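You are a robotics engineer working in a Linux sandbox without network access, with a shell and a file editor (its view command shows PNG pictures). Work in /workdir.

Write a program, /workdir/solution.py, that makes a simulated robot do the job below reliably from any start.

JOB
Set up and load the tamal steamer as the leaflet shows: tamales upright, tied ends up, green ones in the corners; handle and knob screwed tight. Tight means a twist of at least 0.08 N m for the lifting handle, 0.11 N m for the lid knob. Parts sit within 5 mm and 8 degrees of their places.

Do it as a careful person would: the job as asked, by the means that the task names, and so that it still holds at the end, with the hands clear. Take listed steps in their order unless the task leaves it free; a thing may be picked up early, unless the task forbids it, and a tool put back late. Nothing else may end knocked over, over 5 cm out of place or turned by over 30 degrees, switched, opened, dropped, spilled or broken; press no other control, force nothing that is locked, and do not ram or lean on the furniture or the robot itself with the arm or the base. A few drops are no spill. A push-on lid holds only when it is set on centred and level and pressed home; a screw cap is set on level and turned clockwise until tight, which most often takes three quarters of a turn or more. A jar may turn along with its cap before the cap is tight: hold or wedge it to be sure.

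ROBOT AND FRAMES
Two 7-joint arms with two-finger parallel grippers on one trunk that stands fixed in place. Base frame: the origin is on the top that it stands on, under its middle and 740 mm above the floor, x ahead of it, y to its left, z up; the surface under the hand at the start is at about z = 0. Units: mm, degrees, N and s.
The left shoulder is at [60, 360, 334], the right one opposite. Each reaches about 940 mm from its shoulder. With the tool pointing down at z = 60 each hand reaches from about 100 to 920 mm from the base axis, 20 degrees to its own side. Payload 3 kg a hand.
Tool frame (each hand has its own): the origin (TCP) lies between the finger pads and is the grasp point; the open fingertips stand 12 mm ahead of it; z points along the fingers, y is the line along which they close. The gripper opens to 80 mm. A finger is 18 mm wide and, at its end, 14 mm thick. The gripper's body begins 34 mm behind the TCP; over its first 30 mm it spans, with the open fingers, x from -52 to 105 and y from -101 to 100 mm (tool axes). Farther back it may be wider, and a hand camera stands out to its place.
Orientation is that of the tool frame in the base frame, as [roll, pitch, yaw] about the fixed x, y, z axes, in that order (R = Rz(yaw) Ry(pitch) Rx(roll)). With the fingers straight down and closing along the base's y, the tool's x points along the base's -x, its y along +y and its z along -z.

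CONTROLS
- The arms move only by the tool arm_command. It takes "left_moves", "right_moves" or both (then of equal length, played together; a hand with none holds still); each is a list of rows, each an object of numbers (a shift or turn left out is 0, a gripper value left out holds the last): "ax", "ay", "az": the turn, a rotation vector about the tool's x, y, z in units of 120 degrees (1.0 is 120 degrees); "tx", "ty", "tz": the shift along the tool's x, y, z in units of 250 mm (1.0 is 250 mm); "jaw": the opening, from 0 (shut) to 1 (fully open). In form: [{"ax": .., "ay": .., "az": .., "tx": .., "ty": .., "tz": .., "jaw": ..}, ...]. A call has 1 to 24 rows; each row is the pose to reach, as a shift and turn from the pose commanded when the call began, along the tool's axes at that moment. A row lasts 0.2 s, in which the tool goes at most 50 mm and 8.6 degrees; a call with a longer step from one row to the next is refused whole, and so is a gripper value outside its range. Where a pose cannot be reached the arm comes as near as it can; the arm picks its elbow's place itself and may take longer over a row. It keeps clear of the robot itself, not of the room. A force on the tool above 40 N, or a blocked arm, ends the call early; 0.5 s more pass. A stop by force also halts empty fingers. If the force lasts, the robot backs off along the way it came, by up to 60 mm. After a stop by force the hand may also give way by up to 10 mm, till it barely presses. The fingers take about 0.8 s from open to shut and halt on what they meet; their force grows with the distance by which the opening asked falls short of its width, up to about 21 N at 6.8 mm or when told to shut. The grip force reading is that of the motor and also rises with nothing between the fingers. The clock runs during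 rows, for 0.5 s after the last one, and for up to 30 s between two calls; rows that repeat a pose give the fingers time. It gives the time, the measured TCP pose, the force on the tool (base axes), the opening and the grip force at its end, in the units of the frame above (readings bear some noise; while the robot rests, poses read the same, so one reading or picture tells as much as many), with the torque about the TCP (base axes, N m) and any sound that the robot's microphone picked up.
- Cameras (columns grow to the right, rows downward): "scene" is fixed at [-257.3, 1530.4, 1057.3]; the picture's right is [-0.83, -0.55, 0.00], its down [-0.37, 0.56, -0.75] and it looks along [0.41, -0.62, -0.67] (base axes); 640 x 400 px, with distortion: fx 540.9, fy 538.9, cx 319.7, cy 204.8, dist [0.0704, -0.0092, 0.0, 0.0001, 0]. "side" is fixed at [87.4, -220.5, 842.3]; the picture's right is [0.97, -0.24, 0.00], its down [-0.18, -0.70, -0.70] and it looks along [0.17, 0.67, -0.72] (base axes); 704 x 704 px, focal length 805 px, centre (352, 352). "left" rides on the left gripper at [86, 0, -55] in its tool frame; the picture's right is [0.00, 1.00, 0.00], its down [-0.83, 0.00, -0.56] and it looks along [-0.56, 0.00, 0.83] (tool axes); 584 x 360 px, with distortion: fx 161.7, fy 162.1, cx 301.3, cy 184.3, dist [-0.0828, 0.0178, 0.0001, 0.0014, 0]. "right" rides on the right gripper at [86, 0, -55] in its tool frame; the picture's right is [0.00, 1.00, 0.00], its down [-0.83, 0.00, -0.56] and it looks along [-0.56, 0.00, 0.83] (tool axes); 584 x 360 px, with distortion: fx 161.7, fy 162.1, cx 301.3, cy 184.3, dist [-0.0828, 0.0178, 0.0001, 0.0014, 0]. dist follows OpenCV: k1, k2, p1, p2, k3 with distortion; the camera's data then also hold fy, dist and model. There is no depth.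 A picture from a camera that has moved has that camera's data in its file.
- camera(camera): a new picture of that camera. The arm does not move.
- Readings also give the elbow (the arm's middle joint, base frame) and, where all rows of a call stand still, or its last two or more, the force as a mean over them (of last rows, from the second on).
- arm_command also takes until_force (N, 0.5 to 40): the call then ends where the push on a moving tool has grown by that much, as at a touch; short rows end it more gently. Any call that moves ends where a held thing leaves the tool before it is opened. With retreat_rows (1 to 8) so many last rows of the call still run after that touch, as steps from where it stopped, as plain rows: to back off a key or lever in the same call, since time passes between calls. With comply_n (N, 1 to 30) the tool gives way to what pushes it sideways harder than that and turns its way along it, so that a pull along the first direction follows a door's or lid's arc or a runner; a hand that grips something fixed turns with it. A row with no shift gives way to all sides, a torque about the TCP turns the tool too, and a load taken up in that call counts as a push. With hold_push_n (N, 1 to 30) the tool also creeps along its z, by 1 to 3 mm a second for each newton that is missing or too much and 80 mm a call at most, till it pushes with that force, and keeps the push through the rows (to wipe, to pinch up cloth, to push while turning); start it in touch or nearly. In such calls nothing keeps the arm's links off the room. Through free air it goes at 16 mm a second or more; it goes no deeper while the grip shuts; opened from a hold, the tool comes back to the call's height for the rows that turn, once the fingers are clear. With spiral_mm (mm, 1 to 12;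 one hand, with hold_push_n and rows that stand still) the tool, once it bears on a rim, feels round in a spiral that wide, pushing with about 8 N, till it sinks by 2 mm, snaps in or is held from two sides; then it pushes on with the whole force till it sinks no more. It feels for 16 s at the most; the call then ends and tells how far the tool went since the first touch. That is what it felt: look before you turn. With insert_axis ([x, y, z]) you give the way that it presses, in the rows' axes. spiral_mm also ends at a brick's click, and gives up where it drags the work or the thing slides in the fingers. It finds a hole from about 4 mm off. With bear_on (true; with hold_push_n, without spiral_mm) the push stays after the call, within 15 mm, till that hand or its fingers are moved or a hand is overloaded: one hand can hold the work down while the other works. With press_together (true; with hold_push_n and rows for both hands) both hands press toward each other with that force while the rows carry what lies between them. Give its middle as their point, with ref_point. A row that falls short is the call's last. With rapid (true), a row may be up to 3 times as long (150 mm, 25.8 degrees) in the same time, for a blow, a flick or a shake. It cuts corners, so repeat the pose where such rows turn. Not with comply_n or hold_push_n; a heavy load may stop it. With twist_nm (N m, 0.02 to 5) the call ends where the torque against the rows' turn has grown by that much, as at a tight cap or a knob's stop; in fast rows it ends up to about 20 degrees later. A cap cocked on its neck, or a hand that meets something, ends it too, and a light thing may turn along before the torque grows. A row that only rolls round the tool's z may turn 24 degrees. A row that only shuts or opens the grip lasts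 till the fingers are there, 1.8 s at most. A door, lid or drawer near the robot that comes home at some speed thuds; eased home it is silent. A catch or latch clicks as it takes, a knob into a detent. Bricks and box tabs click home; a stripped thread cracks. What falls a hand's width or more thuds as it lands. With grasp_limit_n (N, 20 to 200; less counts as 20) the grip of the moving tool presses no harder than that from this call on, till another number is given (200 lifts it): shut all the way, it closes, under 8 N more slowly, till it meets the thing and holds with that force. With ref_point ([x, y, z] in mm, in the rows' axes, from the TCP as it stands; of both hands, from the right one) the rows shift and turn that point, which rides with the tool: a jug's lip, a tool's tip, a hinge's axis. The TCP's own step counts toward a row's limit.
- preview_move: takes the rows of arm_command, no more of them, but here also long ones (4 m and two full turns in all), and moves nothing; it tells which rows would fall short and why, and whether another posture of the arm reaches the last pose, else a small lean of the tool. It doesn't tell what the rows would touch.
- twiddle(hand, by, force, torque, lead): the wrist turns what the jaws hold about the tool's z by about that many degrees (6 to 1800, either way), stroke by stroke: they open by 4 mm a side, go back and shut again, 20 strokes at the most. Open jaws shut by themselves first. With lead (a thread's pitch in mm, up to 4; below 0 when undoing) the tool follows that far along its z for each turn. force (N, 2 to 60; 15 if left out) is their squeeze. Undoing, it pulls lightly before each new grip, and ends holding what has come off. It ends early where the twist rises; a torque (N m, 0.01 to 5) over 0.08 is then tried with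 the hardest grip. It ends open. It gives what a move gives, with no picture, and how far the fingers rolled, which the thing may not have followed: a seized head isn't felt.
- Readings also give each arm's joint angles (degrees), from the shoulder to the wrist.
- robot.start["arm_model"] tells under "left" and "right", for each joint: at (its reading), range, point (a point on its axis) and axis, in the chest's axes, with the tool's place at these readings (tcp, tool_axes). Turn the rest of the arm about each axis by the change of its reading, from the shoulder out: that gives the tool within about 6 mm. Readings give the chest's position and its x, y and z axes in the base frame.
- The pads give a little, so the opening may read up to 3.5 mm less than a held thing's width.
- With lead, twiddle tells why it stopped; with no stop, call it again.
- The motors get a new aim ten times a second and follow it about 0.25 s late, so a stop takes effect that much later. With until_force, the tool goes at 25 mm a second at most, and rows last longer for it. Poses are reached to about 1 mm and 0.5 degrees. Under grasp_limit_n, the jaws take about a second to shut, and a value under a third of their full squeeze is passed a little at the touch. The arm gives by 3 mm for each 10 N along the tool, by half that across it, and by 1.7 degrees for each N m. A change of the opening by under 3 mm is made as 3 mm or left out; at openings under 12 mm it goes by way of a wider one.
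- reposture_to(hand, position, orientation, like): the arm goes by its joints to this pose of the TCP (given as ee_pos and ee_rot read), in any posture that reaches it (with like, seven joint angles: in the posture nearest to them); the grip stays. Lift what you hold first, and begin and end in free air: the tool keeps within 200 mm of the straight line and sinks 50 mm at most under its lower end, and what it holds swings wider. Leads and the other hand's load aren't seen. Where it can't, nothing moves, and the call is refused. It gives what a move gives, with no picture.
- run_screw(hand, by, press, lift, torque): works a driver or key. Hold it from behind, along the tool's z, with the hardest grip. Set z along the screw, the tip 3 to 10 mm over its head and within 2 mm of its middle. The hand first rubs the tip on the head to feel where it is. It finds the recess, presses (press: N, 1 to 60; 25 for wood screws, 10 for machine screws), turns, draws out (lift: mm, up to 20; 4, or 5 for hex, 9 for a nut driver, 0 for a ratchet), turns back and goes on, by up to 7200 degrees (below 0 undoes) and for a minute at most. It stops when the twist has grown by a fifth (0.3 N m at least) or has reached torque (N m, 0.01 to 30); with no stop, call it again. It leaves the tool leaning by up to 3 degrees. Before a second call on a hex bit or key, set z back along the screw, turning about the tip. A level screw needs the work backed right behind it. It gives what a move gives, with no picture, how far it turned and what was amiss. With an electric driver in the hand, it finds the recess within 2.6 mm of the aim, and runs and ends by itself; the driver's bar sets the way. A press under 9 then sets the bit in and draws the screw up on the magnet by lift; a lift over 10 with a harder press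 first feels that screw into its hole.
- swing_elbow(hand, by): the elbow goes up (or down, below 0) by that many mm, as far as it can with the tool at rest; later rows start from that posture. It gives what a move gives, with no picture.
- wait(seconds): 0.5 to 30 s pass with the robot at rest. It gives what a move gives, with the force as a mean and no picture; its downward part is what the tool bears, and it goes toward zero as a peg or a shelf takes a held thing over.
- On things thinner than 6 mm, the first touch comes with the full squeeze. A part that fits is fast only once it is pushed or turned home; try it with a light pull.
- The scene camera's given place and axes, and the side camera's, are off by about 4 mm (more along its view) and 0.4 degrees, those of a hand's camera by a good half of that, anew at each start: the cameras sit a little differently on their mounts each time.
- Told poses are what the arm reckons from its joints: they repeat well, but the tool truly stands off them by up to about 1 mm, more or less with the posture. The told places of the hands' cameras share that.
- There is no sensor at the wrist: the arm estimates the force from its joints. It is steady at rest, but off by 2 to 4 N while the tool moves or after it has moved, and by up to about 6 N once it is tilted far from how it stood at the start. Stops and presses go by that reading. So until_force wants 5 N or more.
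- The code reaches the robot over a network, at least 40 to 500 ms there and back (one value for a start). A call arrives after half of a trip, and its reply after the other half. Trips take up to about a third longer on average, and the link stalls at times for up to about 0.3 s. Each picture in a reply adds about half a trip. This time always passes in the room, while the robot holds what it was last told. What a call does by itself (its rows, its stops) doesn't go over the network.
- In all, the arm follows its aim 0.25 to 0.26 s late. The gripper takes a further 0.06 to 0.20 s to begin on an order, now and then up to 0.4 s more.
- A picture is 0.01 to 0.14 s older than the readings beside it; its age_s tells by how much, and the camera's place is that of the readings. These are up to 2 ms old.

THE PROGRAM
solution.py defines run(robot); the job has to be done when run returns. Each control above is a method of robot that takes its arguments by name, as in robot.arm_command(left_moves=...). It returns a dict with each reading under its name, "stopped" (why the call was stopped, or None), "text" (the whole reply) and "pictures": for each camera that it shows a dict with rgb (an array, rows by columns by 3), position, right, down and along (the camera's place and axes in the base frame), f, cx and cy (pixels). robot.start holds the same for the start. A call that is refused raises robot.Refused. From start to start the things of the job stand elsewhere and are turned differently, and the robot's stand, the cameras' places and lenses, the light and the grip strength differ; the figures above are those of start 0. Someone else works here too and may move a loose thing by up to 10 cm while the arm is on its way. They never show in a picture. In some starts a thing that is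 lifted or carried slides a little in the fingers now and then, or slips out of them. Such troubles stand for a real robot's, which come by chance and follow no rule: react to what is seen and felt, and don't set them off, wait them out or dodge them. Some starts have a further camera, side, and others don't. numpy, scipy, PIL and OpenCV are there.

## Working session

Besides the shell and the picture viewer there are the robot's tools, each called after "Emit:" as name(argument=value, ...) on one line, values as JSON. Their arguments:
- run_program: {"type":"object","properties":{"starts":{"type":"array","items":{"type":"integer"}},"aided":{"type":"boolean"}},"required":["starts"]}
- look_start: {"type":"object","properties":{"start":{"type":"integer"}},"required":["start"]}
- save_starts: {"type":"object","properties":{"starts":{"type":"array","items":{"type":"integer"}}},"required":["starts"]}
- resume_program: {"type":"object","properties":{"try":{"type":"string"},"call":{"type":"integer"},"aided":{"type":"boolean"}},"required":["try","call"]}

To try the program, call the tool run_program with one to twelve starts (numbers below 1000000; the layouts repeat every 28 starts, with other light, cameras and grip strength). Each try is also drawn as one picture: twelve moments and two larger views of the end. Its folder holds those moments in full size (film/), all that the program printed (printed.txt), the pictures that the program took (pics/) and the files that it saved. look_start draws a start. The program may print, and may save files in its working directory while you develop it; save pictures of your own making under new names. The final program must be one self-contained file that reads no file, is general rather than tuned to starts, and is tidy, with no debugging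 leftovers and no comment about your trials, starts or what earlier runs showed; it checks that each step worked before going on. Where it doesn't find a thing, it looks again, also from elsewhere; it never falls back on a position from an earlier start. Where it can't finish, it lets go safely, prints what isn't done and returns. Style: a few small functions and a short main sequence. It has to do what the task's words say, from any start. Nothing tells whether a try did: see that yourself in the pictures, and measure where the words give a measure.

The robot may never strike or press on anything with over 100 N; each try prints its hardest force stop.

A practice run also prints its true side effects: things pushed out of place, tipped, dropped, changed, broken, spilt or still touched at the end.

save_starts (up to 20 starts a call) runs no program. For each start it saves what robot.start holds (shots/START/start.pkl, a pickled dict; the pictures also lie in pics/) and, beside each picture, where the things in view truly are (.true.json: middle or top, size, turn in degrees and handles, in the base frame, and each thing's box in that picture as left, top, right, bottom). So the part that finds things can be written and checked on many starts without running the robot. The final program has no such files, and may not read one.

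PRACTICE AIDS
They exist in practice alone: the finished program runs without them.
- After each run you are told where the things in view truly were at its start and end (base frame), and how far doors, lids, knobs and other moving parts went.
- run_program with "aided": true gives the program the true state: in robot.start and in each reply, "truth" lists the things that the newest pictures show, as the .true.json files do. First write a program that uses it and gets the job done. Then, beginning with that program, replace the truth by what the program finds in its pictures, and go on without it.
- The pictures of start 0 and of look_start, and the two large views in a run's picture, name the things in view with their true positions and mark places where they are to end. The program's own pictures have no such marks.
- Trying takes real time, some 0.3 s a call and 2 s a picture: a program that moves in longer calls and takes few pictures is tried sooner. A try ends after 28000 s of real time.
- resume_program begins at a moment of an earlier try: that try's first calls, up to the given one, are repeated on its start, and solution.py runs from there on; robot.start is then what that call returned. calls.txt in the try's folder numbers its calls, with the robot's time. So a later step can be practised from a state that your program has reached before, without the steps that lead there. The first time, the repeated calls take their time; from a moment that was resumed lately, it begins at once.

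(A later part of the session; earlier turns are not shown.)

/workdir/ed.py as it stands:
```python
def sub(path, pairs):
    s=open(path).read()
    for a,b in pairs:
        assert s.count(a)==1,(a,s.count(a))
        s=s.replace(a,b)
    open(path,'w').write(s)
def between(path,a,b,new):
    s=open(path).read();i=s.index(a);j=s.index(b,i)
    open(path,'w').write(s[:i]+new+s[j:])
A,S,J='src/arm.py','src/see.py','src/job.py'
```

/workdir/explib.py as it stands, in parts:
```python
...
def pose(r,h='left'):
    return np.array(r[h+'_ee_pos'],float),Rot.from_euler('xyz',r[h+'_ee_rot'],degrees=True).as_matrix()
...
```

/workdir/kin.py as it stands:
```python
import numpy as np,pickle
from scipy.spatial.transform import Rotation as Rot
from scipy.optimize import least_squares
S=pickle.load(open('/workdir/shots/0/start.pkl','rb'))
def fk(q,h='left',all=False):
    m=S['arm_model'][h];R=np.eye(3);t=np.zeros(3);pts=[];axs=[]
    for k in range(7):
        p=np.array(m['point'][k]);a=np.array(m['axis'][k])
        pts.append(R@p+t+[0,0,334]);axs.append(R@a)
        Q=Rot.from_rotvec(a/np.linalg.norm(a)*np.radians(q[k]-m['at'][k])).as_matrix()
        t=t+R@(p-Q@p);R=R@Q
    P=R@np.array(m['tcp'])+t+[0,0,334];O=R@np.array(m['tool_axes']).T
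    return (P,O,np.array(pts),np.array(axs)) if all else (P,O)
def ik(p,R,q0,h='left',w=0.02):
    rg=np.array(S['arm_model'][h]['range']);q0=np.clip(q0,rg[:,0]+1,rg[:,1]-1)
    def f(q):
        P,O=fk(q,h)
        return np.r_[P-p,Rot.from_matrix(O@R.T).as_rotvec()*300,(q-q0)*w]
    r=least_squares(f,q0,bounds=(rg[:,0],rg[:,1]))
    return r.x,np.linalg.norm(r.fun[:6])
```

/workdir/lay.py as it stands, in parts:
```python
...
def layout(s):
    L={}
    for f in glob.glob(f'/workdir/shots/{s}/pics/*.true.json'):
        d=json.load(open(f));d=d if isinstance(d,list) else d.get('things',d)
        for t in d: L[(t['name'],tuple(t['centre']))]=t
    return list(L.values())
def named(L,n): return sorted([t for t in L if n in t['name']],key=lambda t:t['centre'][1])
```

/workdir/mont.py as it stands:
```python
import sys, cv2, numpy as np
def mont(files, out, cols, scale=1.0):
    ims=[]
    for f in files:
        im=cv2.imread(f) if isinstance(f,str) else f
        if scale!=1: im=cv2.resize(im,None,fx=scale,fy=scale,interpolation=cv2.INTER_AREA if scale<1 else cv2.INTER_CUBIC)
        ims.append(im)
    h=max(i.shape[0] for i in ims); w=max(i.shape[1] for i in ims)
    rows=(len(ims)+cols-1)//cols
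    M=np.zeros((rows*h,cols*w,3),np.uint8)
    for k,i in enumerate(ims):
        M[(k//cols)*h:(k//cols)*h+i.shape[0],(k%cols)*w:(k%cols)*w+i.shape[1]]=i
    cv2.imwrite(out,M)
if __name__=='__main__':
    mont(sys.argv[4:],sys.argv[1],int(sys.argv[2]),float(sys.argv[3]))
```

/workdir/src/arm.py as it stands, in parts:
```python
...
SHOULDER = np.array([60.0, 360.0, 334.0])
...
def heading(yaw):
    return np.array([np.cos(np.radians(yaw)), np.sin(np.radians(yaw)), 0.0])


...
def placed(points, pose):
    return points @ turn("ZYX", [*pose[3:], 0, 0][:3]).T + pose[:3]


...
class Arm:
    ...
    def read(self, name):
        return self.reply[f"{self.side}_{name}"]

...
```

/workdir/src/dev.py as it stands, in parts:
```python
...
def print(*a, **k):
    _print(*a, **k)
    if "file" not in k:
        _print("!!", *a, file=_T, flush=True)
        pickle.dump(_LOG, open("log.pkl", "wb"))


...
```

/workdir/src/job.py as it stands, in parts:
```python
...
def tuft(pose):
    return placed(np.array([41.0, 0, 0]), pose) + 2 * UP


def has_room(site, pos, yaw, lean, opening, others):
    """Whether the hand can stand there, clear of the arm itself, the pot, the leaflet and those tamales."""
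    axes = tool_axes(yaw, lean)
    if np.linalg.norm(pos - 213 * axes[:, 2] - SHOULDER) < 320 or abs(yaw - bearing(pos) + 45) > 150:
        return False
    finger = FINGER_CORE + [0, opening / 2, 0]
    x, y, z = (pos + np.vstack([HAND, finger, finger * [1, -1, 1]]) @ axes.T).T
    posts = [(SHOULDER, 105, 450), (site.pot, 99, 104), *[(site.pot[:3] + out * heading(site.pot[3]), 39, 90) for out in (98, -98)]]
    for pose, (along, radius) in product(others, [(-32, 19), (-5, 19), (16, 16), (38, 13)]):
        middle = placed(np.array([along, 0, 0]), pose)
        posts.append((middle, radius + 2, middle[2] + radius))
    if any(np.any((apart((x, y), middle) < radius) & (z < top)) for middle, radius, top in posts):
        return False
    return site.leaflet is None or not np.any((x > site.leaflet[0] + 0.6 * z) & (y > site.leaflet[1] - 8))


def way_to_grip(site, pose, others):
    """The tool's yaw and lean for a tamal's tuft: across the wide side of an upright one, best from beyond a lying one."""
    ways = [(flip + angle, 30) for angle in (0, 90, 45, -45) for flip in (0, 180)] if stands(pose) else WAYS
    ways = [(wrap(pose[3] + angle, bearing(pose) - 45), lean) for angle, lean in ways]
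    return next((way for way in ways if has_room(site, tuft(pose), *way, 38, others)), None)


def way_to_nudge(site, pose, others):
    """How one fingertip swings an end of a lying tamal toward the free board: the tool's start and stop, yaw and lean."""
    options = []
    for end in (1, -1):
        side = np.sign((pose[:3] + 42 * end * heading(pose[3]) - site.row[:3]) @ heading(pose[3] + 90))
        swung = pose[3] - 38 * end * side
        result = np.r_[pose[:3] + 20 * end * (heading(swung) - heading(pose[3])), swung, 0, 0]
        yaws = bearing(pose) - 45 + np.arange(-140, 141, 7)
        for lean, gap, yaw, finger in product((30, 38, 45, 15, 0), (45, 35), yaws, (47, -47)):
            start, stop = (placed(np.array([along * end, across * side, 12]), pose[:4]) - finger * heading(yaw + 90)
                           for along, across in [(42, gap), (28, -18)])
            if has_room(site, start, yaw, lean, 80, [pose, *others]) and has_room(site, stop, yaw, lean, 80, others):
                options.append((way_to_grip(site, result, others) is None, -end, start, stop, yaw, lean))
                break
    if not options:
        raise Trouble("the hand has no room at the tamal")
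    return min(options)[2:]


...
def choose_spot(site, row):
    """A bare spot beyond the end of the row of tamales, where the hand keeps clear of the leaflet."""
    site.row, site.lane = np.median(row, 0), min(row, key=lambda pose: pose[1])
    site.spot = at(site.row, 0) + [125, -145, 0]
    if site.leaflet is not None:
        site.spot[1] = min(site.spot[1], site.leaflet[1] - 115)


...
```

```bash
cd /workdir && cat c4.py && cat src/dev.py && cat build.py && cat tv.sh && cat lg.py
```

```text
from lg import *
from lay import *
import time
from kin import ik
for s in range(28):
    L=layout(s);p=named(L,'pot')[0];pot=np.r_[p['centre'][:2],0,p['yaw']+90]
    site=SimpleNamespace(pot=pot,leaflet=np.array([pot[0]+196,230,0]))
    T=[np.r_[t['centre'],t['yaw']+90,0,0] for t in named(L,'banana')+named(L,'corn')]
    choose_spot(site,T[:4]);o=[]
    for k,t in enumerate(T):
        w=way_to_grip(site,t,T[k+1:])
        if w is None:
            t0=time.time()
            try: a,b,y,l=way_to_nudge(site,t,T[k+1:]);o.append(('N',(a-tuft(t)).round().tolist(),(b-a).round().tolist(),int(y),l,[(q.round().astype(int).tolist(),int(e)) for p in (a,b) for q,e in [ik(p,tool_axes(y,l),np.array([-bearing(p),0,0,150,0,60,y-bearing(p)]))]]))
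            except Trouble: o.append('FAIL')
        else: o.append(w[1])
    print(s,[x for x in o if x!=30])


# ---- development hook ----
import pickle, traceback
_LOG = []
_T = open("trace.txt", "w")
_ARM = []


def note(*items):
    def f(x):
        if isinstance(x, (np.ndarray, float, np.floating)):
            return str(np.round(x, 2).tolist())
        return str(x)[:110]
    print("   #", *map(f, items), file=_T, flush=True)


_look, _send, _attempt, _run = Arm.look, Arm.send, attempt, run


def _dev_look(self):
    r = self.robot.camera(camera=self.side)
    c = r["pictures"][self.side]
    ok, jpg = cv2.imencode(".png", np.asarray(c["rgb"]))
    _LOG.append(dict(tag=traceback.extract_stack()[-2].name, step=_ARM[-1] if _ARM else "", pic={k: v for k, v in c.items() if k != "rgb"}, png=jpg, truth=r.get("truth"),
                     pos=self.read("ee_pos"), rot=self.read("ee_rot"), width=self.read("gripper_width"), mount=self.mount, table=self.table))
    print("   look", len(_LOG) - 1, file=_T, flush=True)
    self.view = View(c, self.measured(), self.read("gripper_width"), self.mount, self.table)
    return self.view


def _dev_send(self, rows, **options):
    try:
        return _send(self, rows, **options)
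    finally:
        r = self.reply
        extra = [l[:110] for l in r["text"].split("\n") if l.strip() and not l.startswith(("left", "right", "chest", "clock"))]
        names = "<".join([f.name for f in traceback.extract_stack()[-2:-7:-1] if f.name not in ("move", "attempt", "run", "rise")][:2])
        j = lambda v: ",".join(map(str, v))
        print(f"{r['clock']:.0f} {self.side[0]} {names} n{len(rows)}", j(self.read("ee_pos")), f"y{wrap(self.read('ee_rot')[2]+180):.0f} l{-self.read('ee_rot')[1]:.0f}", "F", j(self.read("force")), "T", self.read("torque")[2],
              "w", self.read("gripper_width"), self.read("grip_force"), "q", j([round(q) for q in self.read("joint angles")]), *extra, file=_T, flush=True)


def attempt(arm, site, name, act, check):
    _ARM.append(name)
    print("==", name, {k: getattr(v, "__name__", v) for k, v in act.keywords.items()}, file=_T, flush=True)
    return _attempt(arm, site, name, act, check)


_print = print


def print(*a, **k):
    _print(*a, **k)
    if "file" not in k:
        _print("!!", *a, file=_T, flush=True)
        pickle.dump(_LOG, open("log.pkl", "wb"))


def run(robot):
    try:
        _run(robot)
    finally:
        pickle.dump(_LOG, open("log.pkl", "wb"))


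Arm.look, Arm.send = _dev_look, _dev_send
import sys,re
parts=[open(f'/workdir/src/{n}.py').read().strip('\n') for n in ('arm','see','job')]
text='\n\n\n'.join(parts)+'\n'
if sys.argv[1:2]==['final']:
    text=''.join(l for l in text.splitlines(True) if not l.strip().startswith('note('))
else:
    text+=open('/workdir/src/dev.py').read()+'\n'+'\n'.join(sys.argv[1:])+'\n'
open('/workdir/solution.py','w').write(text)
compile(text,'solution.py','exec');print(len(text.splitlines()),'lines')
#!/bin/bash
# tv.sh RUN_START from to  : compact trace view
f=$(ls -d /workdir/runs/$(printf %03d ${1%_*})_start${1#*_})/trace.txt
sed -n "/${2:-==}/,/${3:-ZZZ}/p" $f | grep -v "twist_felt" | sed 's/the commanded pose.*//; s/(left hand)//; s/the force on the tool changed by as much as was asked/touch/' | if [ -z "$Q" ]; then sed 's/ q [-0-9,]*//' | grep -v "travel<"; else cat; fi | cut -c1-190
import pickle,glob,numpy as np,cv2,sys
exec(open('/workdir/src/arm.py').read());exec(open('/workdir/src/see.py').read())
note=print
exec(open('/workdir/src/job.py').read())
from mont import mont
np.set_printoptions(suppress=True,precision=2,linewidth=200)
def log(run,s=None):
    d=glob.glob(f'/workdir/runs/{int(run):03d}_start{"*" if s is None else s}')[0];return pickle.load(open(d+'/log.pkl','rb'))
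def V(e):
    p=dict(e['pic']);p['rgb']=cv2.imdecode(e['png'],1)
    return View(p,(np.array(e['pos'],float),turn('xyz',e['rot'])),e['width'],e['mount'],e['table'])
def img(v,scale=1.5): return cv2.resize(np.ascontiguousarray(v.picture['rgb'][:,:,::-1]),None,fx=scale,fy=scale,interpolation=cv2.INTER_CUBIC)
def tr(e,n): return sorted([t for t in e['truth'] if n in t['name']],key=lambda t:t['centre'][1])
def rect(v,c,half,pitch):
    ch=[v.plan(np.float32(np.asarray(v.picture['rgb'])[:,:,k]),np.array(c,float),half,pitch)[0] for k in (2,1,0)]
    return np.uint8(np.clip(np.dstack(ch),0,255))
def draw(v,solids,pose,scale=3,pad=25,crop=True):
    im=img(v,scale);p,n=outline(v,solids,pose);px=v.project(placed(p,pose))
    for q in px[::2]: cv2.circle(im,tuple(np.int32(np.round((q+.5)*scale-.5))),1,(0,255,255),-1)
    if crop and len(px):
        lo=np.maximum(px.min(0)-pad,0)*scale;hi=(px.max(0)+pad)*scale
        im=im[int(lo[1]):int(hi[1]),int(lo[0]):int(hi[0])]
    return im
if __name__=='__main__':
    run,s=sys.argv[1].split('_');L=log(run,s);ks=[int(k) for k in sys.argv[2:]]
    mont([img(V(L[k]),1.5 if len(ks)<3 else 1) for k in ks],'v/a.png',1 if len(ks)<3 else 2)
```

```bash
cd /workdir && python3 c4.py 2>&1 | cut -c1-330; cat lay.py; python3 - <<'E'
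from lay import *
for s in (7,27):
    L=layout(s);print(s,named(L,'pot')[0]['centre'])
    for t in named(L,'banana')+named(L,'corn'): print('  ',t['name'],t['centre'],t['yaw'])
E
```

```text
0 [('N', [-18.0, 1.0, 10.0], [-11.0, -64.0, 0.0], -21, 30, [([2, 6, -1, 169, -18, 34, -3], 0), ([16, 6, 0, 169, -5, 35, -1], 0)])]
1 [('N', [51.0, 46.0, 10.0], [-18.0, -62.0, 0.0], -88, 30, [([-6, 11, -1, 161, -80, 30, -17], 0), ([8, 9, -2, 163, -70, 31, -14], 0)])]
2 [('N', [42.0, 48.0, 10.0], [-8.0, -54.0, 0.0], -73, 38, [([-8, 10, 1, 163, -74, 40, -9], 0), ([4, 10, 0, 165, -63, 40, -8], 0)])]
3 [('N', [47.0, 46.0, 10.0], [-13.0, -63.0, 0.0], -89, 30, [([-6, 11, -1, 161, -81, 30, -17], 0), ([9, 10, -2, 162, -70, 31, -15], 0)])]
4 [('N', [54.0, 43.0, 10.0], [-23.0, -60.0, 0.0], -91, 30, [([-2, 11, -1, 161, -80, 30, -17], 0), ([11, 9, -2, 163, -70, 31, -14], 0)])]
5 [('N', [57.0, 52.0, 10.0], [-27.0, -59.0, 0.0], -79, 30, [([-4, 11, -3, 160, -72, 31, -17], 0), ([7, 9, -3, 164, -64, 32, -13], 0)])]
6 []
7 ['FAIL']
8 [('N', [40.0, 30.0, 10.0], [-6.0, -64.0, 0.0], -108, 30, [([2, 18, -4, 148, -83, 27, -30], 0), ([16, 18, -7, 148, -73, 29, -30], 0)]), ('N', [36.0, 58.0, 10.0], [1.0, -65.0, 0.0], -72, 30, [([0, 9, -2, 165, -64, 32, -13], 0), ([15, 9, -4, 164, -51, 34, -12], 0)])]
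9 [('N', [-13.0, 2.0, 10.0], [-22.0, -61.0, 0.0], -24, 38, [([-1, 9, -1, 166, -24, 42, -3], 0), ([13, 8, 0, 168, -11, 42, -1], 0)])]
10 [('N', [34.0, 26.0, 10.0], [2.0, -65.0, 0.0], -112, 30, [([-10, 15, 4, 154, -97, 27, -24], 0), ([7, 15, -1, 154, -85, 28, -24], 0)]), ('N', [-23.0, -4.0, 10.0], [8.0, -64.0, 0.0], -9, 38, [([5, 8, 0, 169, -5, 41, 0], 0), ([18, 10, 0, 165, 8, 43, 1], 0)])]
11 []
12 [('N', [57.0, 35.0, 10.0], [-28.0, -58.0, 0.0], -100, 30, [([-6, 12, 1, 158, -89, 29, -20], 0), ([7, 10, -1, 161, -81, 30, -16], 0)])]
13 [('N', [51.0, 55.0, 10.0], [-21.0, -61.0, 0.0], -76, 38, [([-5, 11, 1, 163, -74, 40, -10], 0), ([9, 10, 0, 165, -62, 40, -8], 0)])]
14 [('N', [45.0, 54.0, 10.0], [-11.0, -64.0, 0.0], -79, 30, [([-3, 10, -2, 162, -71, 31, -15], 0), ([11, 9, -3, 163, -60, 33, -13], 0)])]
15 [('N', [-16.0, -8.0, 10.0], [-19.0, -52.0, 0.0], -25, 38, [([6, 9, 0, 167, -18, 42, -2], 0), ([18, 8, 0, 169, -6, 41, -1], 0)])]
16 [('N', [39.0, 31.0, 10.0], [-4.0, -64.0, 0.0], -106, 30, [([-3, 16, -1, 152, -88, 28, -26], 0), ([12, 16, -5, 152, -77, 29, -25], 0)]), ('N', [-3.0, -13.0, 10.0], [0.0, -55.0, 0.0], 5, 30, [([3, 6, 0, 170, 8, 34, 1], 0), ([15, 7, 1, 168, 19, 35, 3], 0)])]
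17 [('N', [49.0, 41.0, 10.0], [-16.0, -62.0, 0.0], -94, 30, [([-2, 11, -1, 161, -82, 30, -17], 0), ([13, 10, -2, 163, -70, 31, -15], 0)])]
18 [('N', [47.0, 58.0, 10.0], [-15.0, -63.0, 0.0], -73, 30, [([-7, 10, -3, 162, -70, 31, -15], 0), ([6, 9, -3, 165, -60, 32, -12], 0)])]
19 [('N', [49.0, 50.0, 10.0], [-15.0, -63.0, 0.0], -84, 30, [([-10, 11, -1, 161, -80, 30, -17], 0), ([4, 9, -2, 164, -70, 31, -14], 0)])]
20 [('N', [40.0, 62.0, 10.0], [-7.0, -64.0, 0.0], -68, 30, [([-3, 9, -2, 165, -63, 32, -12], 0), ([12, 8, -3, 165, -51, 33, -11], 0)])]
21 [10, 10, ('N', [41.0, 53.0, 10.0], [-5.0, -64.0, 0.0], -80, 30, [([-3, 10, -2, 162, -72, 31, -16], 0), ([12, 10, -4, 162, -59, 33, -14], 0)])]
22 [('N', [43.0, 51.0, 10.0], [-10.0, -54.0, 0.0], -70, 38, [([-5, 11, 0, 163, -68, 40, -10], 0), ([7, 10, -1, 164, -57, 41, -8], 0)])]
23 [25, ('N', [57.0, 37.0, 10.0], [-27.0, -59.0, 0.0], -98, 30, [([-8, 13, 1, 158, -89, 29, -20], 0), ([5, 10, -1, 162, -81, 30, -16], 0)])]
24 [('N', [55.0, 44.0, 10.0], [-24.0, -60.0, 0.0], -89, 30, [([-3, 11, -1, 161, -80, 30, -17], 0), ([10, 9, -2, 164, -70, 31, -14], 0)])]
25 []
26 [('N', [40.0, 59.0, 10.0], [-6.0, -64.0, 0.0], -71, 30, [([-5, 9, -2, 164, -68, 32, -13], 0), ([9, 9, -3, 165, -55, 33, -11], 0)])]
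27 [35, 'FAIL']
import json,glob,numpy as np
def layout(s):
    L={}
    for f in glob.glob(f'/workdir/shots/{s}/pics/*.true.json'):
        d=json.load(open(f));d=d if isinstance(d,list) else d.get('things',d)
        for t in d: L[(t['name'],tuple(t['centre']))]=t
    return list(L.values())
def named(L,n): return sorted([t for t in L if n in t['name']],key=lambda t:t['centre'][1])
7 [299.0, 551.0, 49.0]
   banana-leaf tamal [361.0, 174.0, 28.0] -84.0
   banana-leaf tamal [358.0, 239.0, 28.0] -89.0
   banana-leaf tamal [356.0, 312.0, 28.0] -86.0
   banana-leaf tamal [353.0, 377.0, 28.0] -91.0
   corn-husk tamal [226.0, 162.0, 28.0] -92.0
   corn-husk tamal [223.0, 236.0, 28.0] -87.0
   corn-husk tamal [221.0, 303.0, 28.0] -90.0
   corn-husk tamal [218.0, 377.0, 28.0] -85.0
27 [335.0, 550.0, 49.0]
   banana-leaf tamal [338.0, 174.0, 28.0] -90.0
   banana-leaf tamal [343.0, 239.0, 28.0] -95.0
   banana-leaf tamal [348.0, 312.0, 28.0] -92.0
   banana-leaf tamal [353.0, 377.0, 28.0] -97.0
   corn-husk tamal [202.0, 177.0, 28.0] -98.0
   corn-husk tamal [208.0, 251.0, 28.0] -93.0
   corn-husk tamal [213.0, 318.0, 28.0] -96.0
   corn-husk tamal [219.0, 392.0, 28.0] -91.0
```

```bash
cd /workdir && cat kin.py | head -40; cat > c5.py <<'E'
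from lg import *
from lay import *
from kin import ik
for s in range(28):
    L=layout(s);p=named(L,'pot')[0];pot=np.r_[p['centre'][:2],0,p['yaw']+90]
    site=SimpleNamespace(pot=pot,leaflet=np.array([pot[0]+196,230,0]))
    T=[np.r_[t['centre'],t['yaw']+90,0,0] for t in named(L,'banana')+named(L,'corn')]
    choose_spot(site,T[:4]);o=[]
    for k,t in enumerate(T):
        w=way_to_grip(site,t,T[k+1:])
        if w is None:
            o.append((k,next(((sk,l) for sk in (-10,10,-20,20,-30,30,-40,40,-50,50,-60) for l in (30,38,45,25) if has_room(site,tuft(t),t[3]+sk,l,38+abs(sk)*.6,T[k+1:])),None)))
    print(s,o)
E
python3 c5.py
```

```text
import numpy as np,pickle
from scipy.spatial.transform import Rotation as Rot
from scipy.optimize import least_squares
S=pickle.load(open('/workdir/shots/0/start.pkl','rb'))
def fk(q,h='left',all=False):
    m=S['arm_model'][h];R=np.eye(3);t=np.zeros(3);pts=[];axs=[]
    for k in range(7):
        p=np.array(m['point'][k]);a=np.array(m['axis'][k])
        pts.append(R@p+t+[0,0,334]);axs.append(R@a)
        Q=Rot.from_rotvec(a/np.linalg.norm(a)*np.radians(q[k]-m['at'][k])).as_matrix()
        t=t+R@(p-Q@p);R=R@Q
    P=R@np.array(m['tcp'])+t+[0,0,334];O=R@np.array(m['tool_axes']).T
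    return (P,O,np.array(pts),np.array(axs)) if all else (P,O)
def ik(p,R,q0,h='left',w=0.02):
    rg=np.array(S['arm_model'][h]['range']);q0=np.clip(q0,rg[:,0]+1,rg[:,1]-1)
    def f(q):
        P,O=fk(q,h)
        return np.r_[P-p,Rot.from_matrix(O@R.T).as_rotvec()*300,(q-q0)*w]
    r=least_squares(f,q0,bounds=(rg[:,0],rg[:,1]))
    return r.x,np.linalg.norm(r.fun[:6])
0 [(7, (-40, 38))]
1 [(7, (-30, 45))]
2 [(7, (-50, 45))]
3 [(7, (-40, 45))]
4 [(7, (-20, 45))]
5 [(7, (-20, 45))]
6 []
7 [(7, (-50, 38))]
8 [(3, (-20, 30)), (7, (20, 25))]
9 [(7, (-10, 30))]
10 [(3, (-20, 30)), (7, (-20, 30))]
11 []
12 [(7, (-10, 45))]
13 [(7, (-30, 38))]
14 [(7, (-40, 38))]
15 [(7, (-40, 38))]
16 [(3, (-20, 38)), (7, (-30, 30))]
17 [(7, (-40, 38))]
18 [(7, (-40, 30))]
19 [(7, (-20, 38))]
20 [(7, (-20, 38))]
21 [(7, (-40, 30))]
22 [(7, (-50, 38))]
23 [(7, (-10, 45))]
24 [(7, (-10, 45))]
25 []
26 [(7, (-30, 38))]
27 [(7, (-60, 45))]
```

```bash
cd /workdir && python3 -c "
from kin import *
print(S['arm_model']['left']['range'])
for q4 in (165,168,170,172,174):
    P,O,pts,_=fk([0,8,0,q4,0,35,0],all=True);print(q4,np.linalg.norm(P-213*O[:,2]-[60,360,334]))
"; cat > c6.py <<'E'
from lg import *
from lay import *
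import re,inspect as I
src=open('src/job.py').read()
for reach in (320,310,300):
  exec(src[src.index('def has_room'):src.index('def way_to_grip')].replace('< 320','< %d'%reach))
  for s in (7,27,2,22,15):
    L=layout(s);p=named(L,'pot')[0];pot=np.r_[p['centre'][:2],0,p['yaw']+90]
    site=SimpleNamespace(pot=pot,leaflet=np.array([pot[0]+196,230,0]))
    T=[np.r_[t['centre'],t['yaw']+90,0,0] for t in named(L,'banana')+named(L,'corn')]
    choose_spot(site,T[:4]);pose=T[7];o=[]
    for lean,gap,yaw,(op,finger) in product((30,38,45),(45,35,29),range(-150,60,4),[(80,47),(80,-47),(0,7),(0,-7),(60,37),(60,-37)]):
        start, stop = (placed(np.array([along, across, 12]), pose[:4]) - finger * heading(yaw + 90) for along, across in [(42, gap), (28, -18)])
        if has_room(site,start,yaw,lean,op,[pose]) and has_room(site,stop,yaw,lean,op,[]): o.append((lean,gap,yaw,finger))
    print(reach,s,len(o),o[:8])
E
python3 c6.py
```

```text
[[-164.0, 164.0], [-99.0, 99.0], [-164.0, 164.0], [6.0, 174.0], [-164.0, 164.0], [-33.0, 179.0], [-209.0, 119.0]]
165 351.1953559074659
168 334.13202475504005
170 322.7347487427143
172 311.3350306449713
174 299.9472723957072
320 7 7 [(45, 29, -78, -47), (45, 29, -74, -47), (45, 29, -74, -37), (45, 29, -70, -47), (45, 29, -70, -37), (45, 29, -58, -7), (45, 29, -38, 47)]
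320 27 0 []
320 2 12 [(38, 35, -74, -47), (38, 29, -74, -47), (38, 29, -70, -47), (45, 35, -62, -7), (45, 29, -78, -47), (45, 29, -78, -37), (45, 29, -74, -47), (45, 29, -74, -37)]
320 22 21 [(38, 35, -74, -47), (38, 35, -70, -47), (38, 29, -74, -47), (38, 29, -70, -47), (38, 29, -70, -37), (38, 29, -66, -47), (45, 35, -74, -47), (45, 35, -74, -37)]
320 15 48 [(38, 35, -26, 47), (38, 35, -22, 47), (38, 35, -18, 47), (38, 35, -14, 47), (38, 29, -26, 47), (38, 29, -26, 37), (38, 29, -22, 47), (38, 29, -22, 37)]
310 7 16 [(38, 35, -74, -47), (38, 29, -74, -47), (38, 29, -70, -47), (38, 29, -70, -37), (45, 35, -66, -7), (45, 35, -62, -7), (45, 29, -78, -47), (45, 29, -78, -37)]
310 27 1 [(45, 29, -82, -47)]
310 2 23 [(38, 45, -78, -47), (38, 35, -78, -47), (38, 35, -74, -47), (38, 35, -74, -37), (38, 29, -78, -47), (38, 29, -74, -47), (38, 29, -74, -37), (38, 29, -70, -47)]
310 22 36 [(30, 29, -70, -47), (30, 29, -66, -47), (38, 35, -82, -47), (38, 35, -78, -47), (38, 35, -74, -47), (38, 35, -74, -37), (38, 35, -70, -47), (38, 29, -82, -47)]
310 15 61 [(30, 29, -10, 47), (38, 35, -78, -47), (38, 35, -74, -37), (38, 35, -26, 47), (38, 35, -22, 47), (38, 35, -18, 47), (38, 35, -14, 47), (38, 29, -78, -47)]
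300 7 24 [(30, 29, -70, -47), (38, 45, -78, -47), (38, 35, -78, -47), (38, 35, -74, -47), (38, 35, -74, -37), (38, 29, -82, -47), (38, 29, -78, -47), (38, 29, -74, -47)]
300 27 5 [(38, 29, -82, -47), (45, 29, -86, -47), (45, 29, -86, -37), (45, 29, -82, -47), (45, 29, -82, -37)]
300 2 40 [(30, 35, -78, -47), (30, 35, -74, -47), (30, 29, -78, -47), (30, 29, -74, -47), (30, 29, -70, -47), (30, 29, -70, -37), (38, 45, -82, -47), (38, 45, -78, -47)]
300 22 52 [(30, 35, -78, -47), (30, 35, -74, -47), (30, 35, -74, -37), (30, 29, -78, -47), (30, 29, -74, -47), (30, 29, -74, -37), (30, 29, -70, -47), (30, 29, -70, -37)]
300 15 71 [(30, 29, -10, 47), (38, 45, -82, -47), (38, 35, -86, -47), (38, 35, -82, -47), (38, 35, -78, -47), (38, 35, -78, -37), (38, 35, -74, -37), (38, 35, -26, 47)]
```

```bash
cd /workdir && python3 - <<'E'
from ed import *
sub(J,[('def has_room(site, pos, yaw, lean, opening, others):','def has_room(site, pos, yaw, lean, opening, others, fold=320):'),
('- SHOULDER) < 320 or','- SHOULDER) < fold or'),
('np.arange(-140, 141, 7)','np.arange(-140, 141, 4)'),
('for lean, gap, yaw, finger in product((30, 38, 45, 15, 0), (45, 35), yaws, (47, -47)):','for fold, gap, lean, yaw, finger in product((320, 304), (45, 35, 29), (30, 38, 45, 15, 0), yaws, (47, -47)):'),
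('80, [pose, *others]) and has_room(site, stop, yaw, lean, 80, others):','80, [pose, *others], fold) and has_room(site, stop, yaw, lean, 80, others, fold):'),
])
E
time python3 c4.py 2>&1 | cut -c1-200 | egrep "^(7|27|2|22|8) "; python3 build.py
```

```text
2 [('N', [42.0, 50.0, 10.0], [-8.0, -54.0, 0.0], -71, 38, [([-8, 11, 1, 163, -72, 40, -10], 0), ([4, 10, 0, 165, -61, 40, -8], 0)])]
7 [('N', [42.0, 50.0, 10.0], [-9.0, -54.0, 0.0], -70, 45, [([1, 13, 2, 163, -65, 47, -6], 0), ([14, 12, 0, 163, -53, 48, -5], 0)])]
8 [('N', [40.0, 29.0, 10.0], [-6.0, -64.0, 0.0], -109, 30, [([1, 18, -3, 148, -85, 27, -30], 0), ([16, 18, -7, 148, -74, 29, -29], 0)]), ('N', [-25.0, -0.0, 10.0], [1.0, -65.0, 0.0], -19, 30, [([7, 6,
22 [('N', [44.0, 47.0, 10.0], [-10.0, -54.0, 0.0], -75, 38, [([-5, 11, 1, 163, -72, 40, -9], 0), ([8, 10, 0, 165, -62, 40, -8], 0)])]
27 [35, ('N', [48.0, 33.0, 10.0], [-15.0, -47.0, 0.0], -85, 45, [([0, 12, 4, 165, -78, 46, -4], 0), ([13, 11, 3, 166, -67, 47, -3], 0)])]
1104 lines
real	0m8.109s
user	0m8.275s
sys	0m0.025s
```

Emit:
run_program(starts=[2,7,27], aided=true)

```text
start 2: the program ran to its end; ended at 1123 s after 681 calls; force stops 2, the hardest at 40 N; side effects: none; picture: runs/043_start2/film.png
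truly, at the start (base frame, mm): tamal steamer pot middle [303.0, 570.0, 49.0], turned -94.0 degrees; steaming rack middle [141.0, 923.0, 25.0], turned -125.0 degrees; silver divider middle [340.0, 734.0, 33.0], turned 0.0 degrees; red divider middle [340.0, 802.0, 33.0], turned 0.0 degrees; silver divider middle [340.0, 700.0, 33.0], turned 0.0 degrees; red divider middle [340.0, 768.0, 33.0], turned 0.0 degrees; banana-leaf tamal middle [368.0, 403.0, 28.0], turned -90.0 degrees; banana-leaf tamal middle [372.0, 337.0, 28.0], turned -85.0 degrees; banana-leaf tamal middle [375.0, 265.0, 28.0], turned -88.0 degrees; banana-leaf tamal middle [378.0, 199.0, 28.0], turned -83.0 degrees; corn-husk tamal middle [233.0, 401.0, 28.0], turned -84.0 degrees; corn-husk tamal middle [237.0, 327.0, 28.0], turned -89.0 degrees; corn-husk tamal middle [240.0, 260.0, 28.0], turned -86.0 degrees; corn-husk tamal middle [244.0, 185.0, 28.0], turned -91.0 degrees; domed steamer lid middle [530.0, 940.0, 34.0], turned -71.0 degrees; lifting handle middle [195.0, 780.0, 39.0], turned -90.0 degrees
truly, at the end (base frame, mm): tamal steamer pot middle [304.0, 570.0, 49.0], turned -94.0 degrees; steaming rack middle [305.0, 571.0, 29.0], turned -169.0 degrees; silver divider middle [280.0, 572.0, 51.0], turned 86.0 degrees; red divider middle [305.0, 594.0, 51.0], turned -4.0 degrees; silver divider middle [327.0, 569.0, 51.0], turned 86.0 degrees; red divider middle [303.0, 548.0, 51.0], turned -4.0 degrees; banana-leaf tamal middle [346.0, 523.0, 73.0], turned -110.0 degrees; banana-leaf tamal middle [256.0, 528.0, 73.0], turned -98.0 degrees; banana-leaf tamal middle [351.0, 615.0, 73.0], turned -97.0 degrees; banana-leaf tamal middle [262.0, 618.0, 73.0], turned -111.0 degrees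; corn-husk tamal middle [351.0, 568.0, 73.0], turned -112.0 degrees; corn-husk tamal middle [302.0, 521.0, 73.0], turned -17.0 degrees; corn-husk tamal middle [308.0, 618.0, 73.0], turned -15.0 degrees; corn-husk tamal middle [256.0, 573.0, 73.0], turned -88.0 degrees; domed steamer lid middle [305.0, 572.0, 124.0], turned -93.0 degrees; lifting handle middle [305.0, 571.0, 81.0], turned -93.0 degrees
Trouble with a green tamal: the grip missed.
Trouble with a corn tamal: the arm fell short of a pose.
The steamer is set up and loaded.

start 7: the program ran to its end; ended at 1525 s after 844 calls; force stops 0; side effects: ts leaf0 broken; picture: runs/043_start7/film.png
truly, at the start (base frame, mm): tamal steamer pot middle [299.0, 551.0, 49.0], turned -89.0 degrees; steaming rack middle [199.0, 957.0, 25.0], turned -116.0 degrees; silver divider middle [340.0, 734.0, 33.0], turned 0.0 degrees; red divider middle [340.0, 802.0, 33.0], turned 0.0 degrees; silver divider middle [340.0, 700.0, 33.0], turned 0.0 degrees; red divider middle [340.0, 768.0, 33.0], turned 0.0 degrees; banana-leaf tamal middle [353.0, 377.0, 28.0], turned -91.0 degrees; banana-leaf tamal middle [356.0, 312.0, 28.0], turned -86.0 degrees; banana-leaf tamal middle [358.0, 239.0, 28.0], turned -89.0 degrees; banana-leaf tamal middle [361.0, 174.0, 28.0], turned -84.0 degrees; corn-husk tamal middle [218.0, 377.0, 28.0], turned -85.0 degrees; corn-husk tamal middle [221.0, 303.0, 28.0], turned -90.0 degrees; corn-husk tamal middle [223.0, 236.0, 28.0], turned -87.0 degrees; corn-husk tamal middle [226.0, 162.0, 28.0], turned -92.0 degrees; domed steamer lid middle [523.0, 943.0, 34.0], turned -71.0 degrees; lifting handle middle [195.0, 780.0, 39.0], turned -90.0 degrees
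truly, at the end (base frame, mm): tamal steamer pot middle [299.0, 552.0, 49.0], turned -89.0 degrees; steaming rack middle [299.0, 553.0, 29.0], turned -166.0 degrees; silver divider middle [276.0, 553.0, 51.0], turned 91.0 degrees; red divider middle [299.0, 576.0, 51.0], turned 1.0 degrees; silver divider middle [323.0, 553.0, 51.0], turned 91.0 degrees; red divider middle [300.0, 530.0, 51.0], turned 1.0 degrees; banana-leaf tamal middle [343.0, 598.0, 73.0], turned -85.0 degrees; banana-leaf tamal middle [254.0, 596.0, 73.0], turned -90.0 degrees; corn-husk tamal middle [347.0, 553.0, 73.0], turned -87.0 degrees; corn-husk tamal middle [299.0, 508.0, 73.0], turned 4.0 degrees; corn-husk tamal middle [298.0, 602.0, 73.0], turned 2.0 degrees; corn-husk tamal middle [250.0, 551.0, 73.0], turned -97.0 degrees; domed steamer lid middle [299.0, 554.0, 124.0], turned -98.0 degrees; lifting handle middle [299.0, 553.0, 81.0], turned -99.0 degrees; lid knob middle [299.0, 554.0, 162.0], turned -99.0 degrees; leaflet middle [580.0, 565.0, 133.0], turned -89.0 degrees
Trouble with a green tamal: the arm fell short of a pose.
Trouble with a green tamal: the arm fell short of a pose.
Trouble with a corn tamal: the arm fell short of a pose.
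Trouble with a corn tamal: the arm fell short of a pose.
Trouble with a corn tamal: the arm fell short of a pose.
Trouble with a corn tamal: the arm fell short of a pose.
Trouble with a corn tamal: the arm fell short of a pose.
The steamer is set up and loaded.

start 27: the program ran to its end; ended at 561 s after 308 calls; force stops 0; side effects: none; picture: runs/043_start27/film.png
truly, at the start (base frame, mm): tamal steamer pot middle [335.0, 550.0, 49.0], turned -91.0 degrees; steaming rack middle [281.0, 959.0, 25.0], turned -113.0 degrees; silver divider middle [340.0, 734.0, 33.0], turned 0.0 degrees; red divider middle [340.0, 802.0, 33.0], turned 0.0 degrees; silver divider middle [340.0, 700.0, 33.0], turned 0.0 degrees; red divider middle [340.0, 768.0, 33.0], turned 0.0 degrees; banana-leaf tamal middle [353.0, 377.0, 28.0], turned -97.0 degrees; banana-leaf tamal middle [348.0, 312.0, 28.0], turned -92.0 degrees; banana-leaf tamal middle [343.0, 239.0, 28.0], turned -95.0 degrees; banana-leaf tamal middle [338.0, 174.0, 28.0], turned -90.0 degrees; corn-husk tamal middle [219.0, 392.0, 28.0], turned -91.0 degrees; corn-husk tamal middle [213.0, 318.0, 28.0], turned -96.0 degrees; corn-husk tamal middle [208.0, 251.0, 28.0], turned -93.0 degrees; corn-husk tamal middle [202.0, 177.0, 28.0], turned -98.0 degrees; domed steamer lid middle [534.0, 882.0, 34.0], turned -89.0 degrees; lifting handle middle [195.0, 780.0, 39.0], turned -90.0 degrees
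truly, at the end (base frame, mm): tamal steamer pot middle [335.0, 550.0, 49.0], turned -91.0 degrees; steaming rack middle [335.0, 550.0, 29.0], turned -163.0 degrees; silver divider middle [312.0, 550.0, 51.0], turned 90.0 degrees; red divider middle [335.0, 574.0, 51.0], turned -1.0 degrees; silver divider middle [359.0, 550.0, 51.0], turned 90.0 degrees; red divider middle [336.0, 526.0, 51.0], turned -1.0 degrees; banana-leaf tamal middle [353.0, 377.0, 28.0], turned -97.0 degrees; banana-leaf tamal middle [348.0, 312.0, 28.0], turned -92.0 degrees; banana-leaf tamal middle [343.0, 239.0, 28.0], turned -95.0 degrees; banana-leaf tamal middle [335.0, 174.0, 28.0], turned -97.0 degrees; corn-husk tamal middle [219.0, 392.0, 28.0], turned -91.0 degrees; corn-husk tamal middle [213.0, 318.0, 28.0], turned -96.0 degrees; corn-husk tamal middle [208.0, 251.0, 28.0], turned -93.0 degrees; corn-husk tamal middle [202.0, 177.0, 28.0], turned -98.0 degrees; domed steamer lid middle [534.0, 882.0, 34.0], turned -89.0 degrees; lifting handle middle [335.0, 550.0, 81.0], turned -99.0 degrees
Trouble with the rack: it slipped out of the fingers.
Trouble with a green tamal: the arm fell short of a pose.
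Trouble with a green tamal: the arm fell short of a pose.
Trouble with a green tamal: it slipped out of the fingers.
Trouble with a green tamal: the arm fell short of a pose.
Not done: a green tamal, a green tamal, a green tamal, a green tamal, a corn tamal, a corn tamal, a corn tamal, a corn tamal, the lid, the knob, tightening the knob
```

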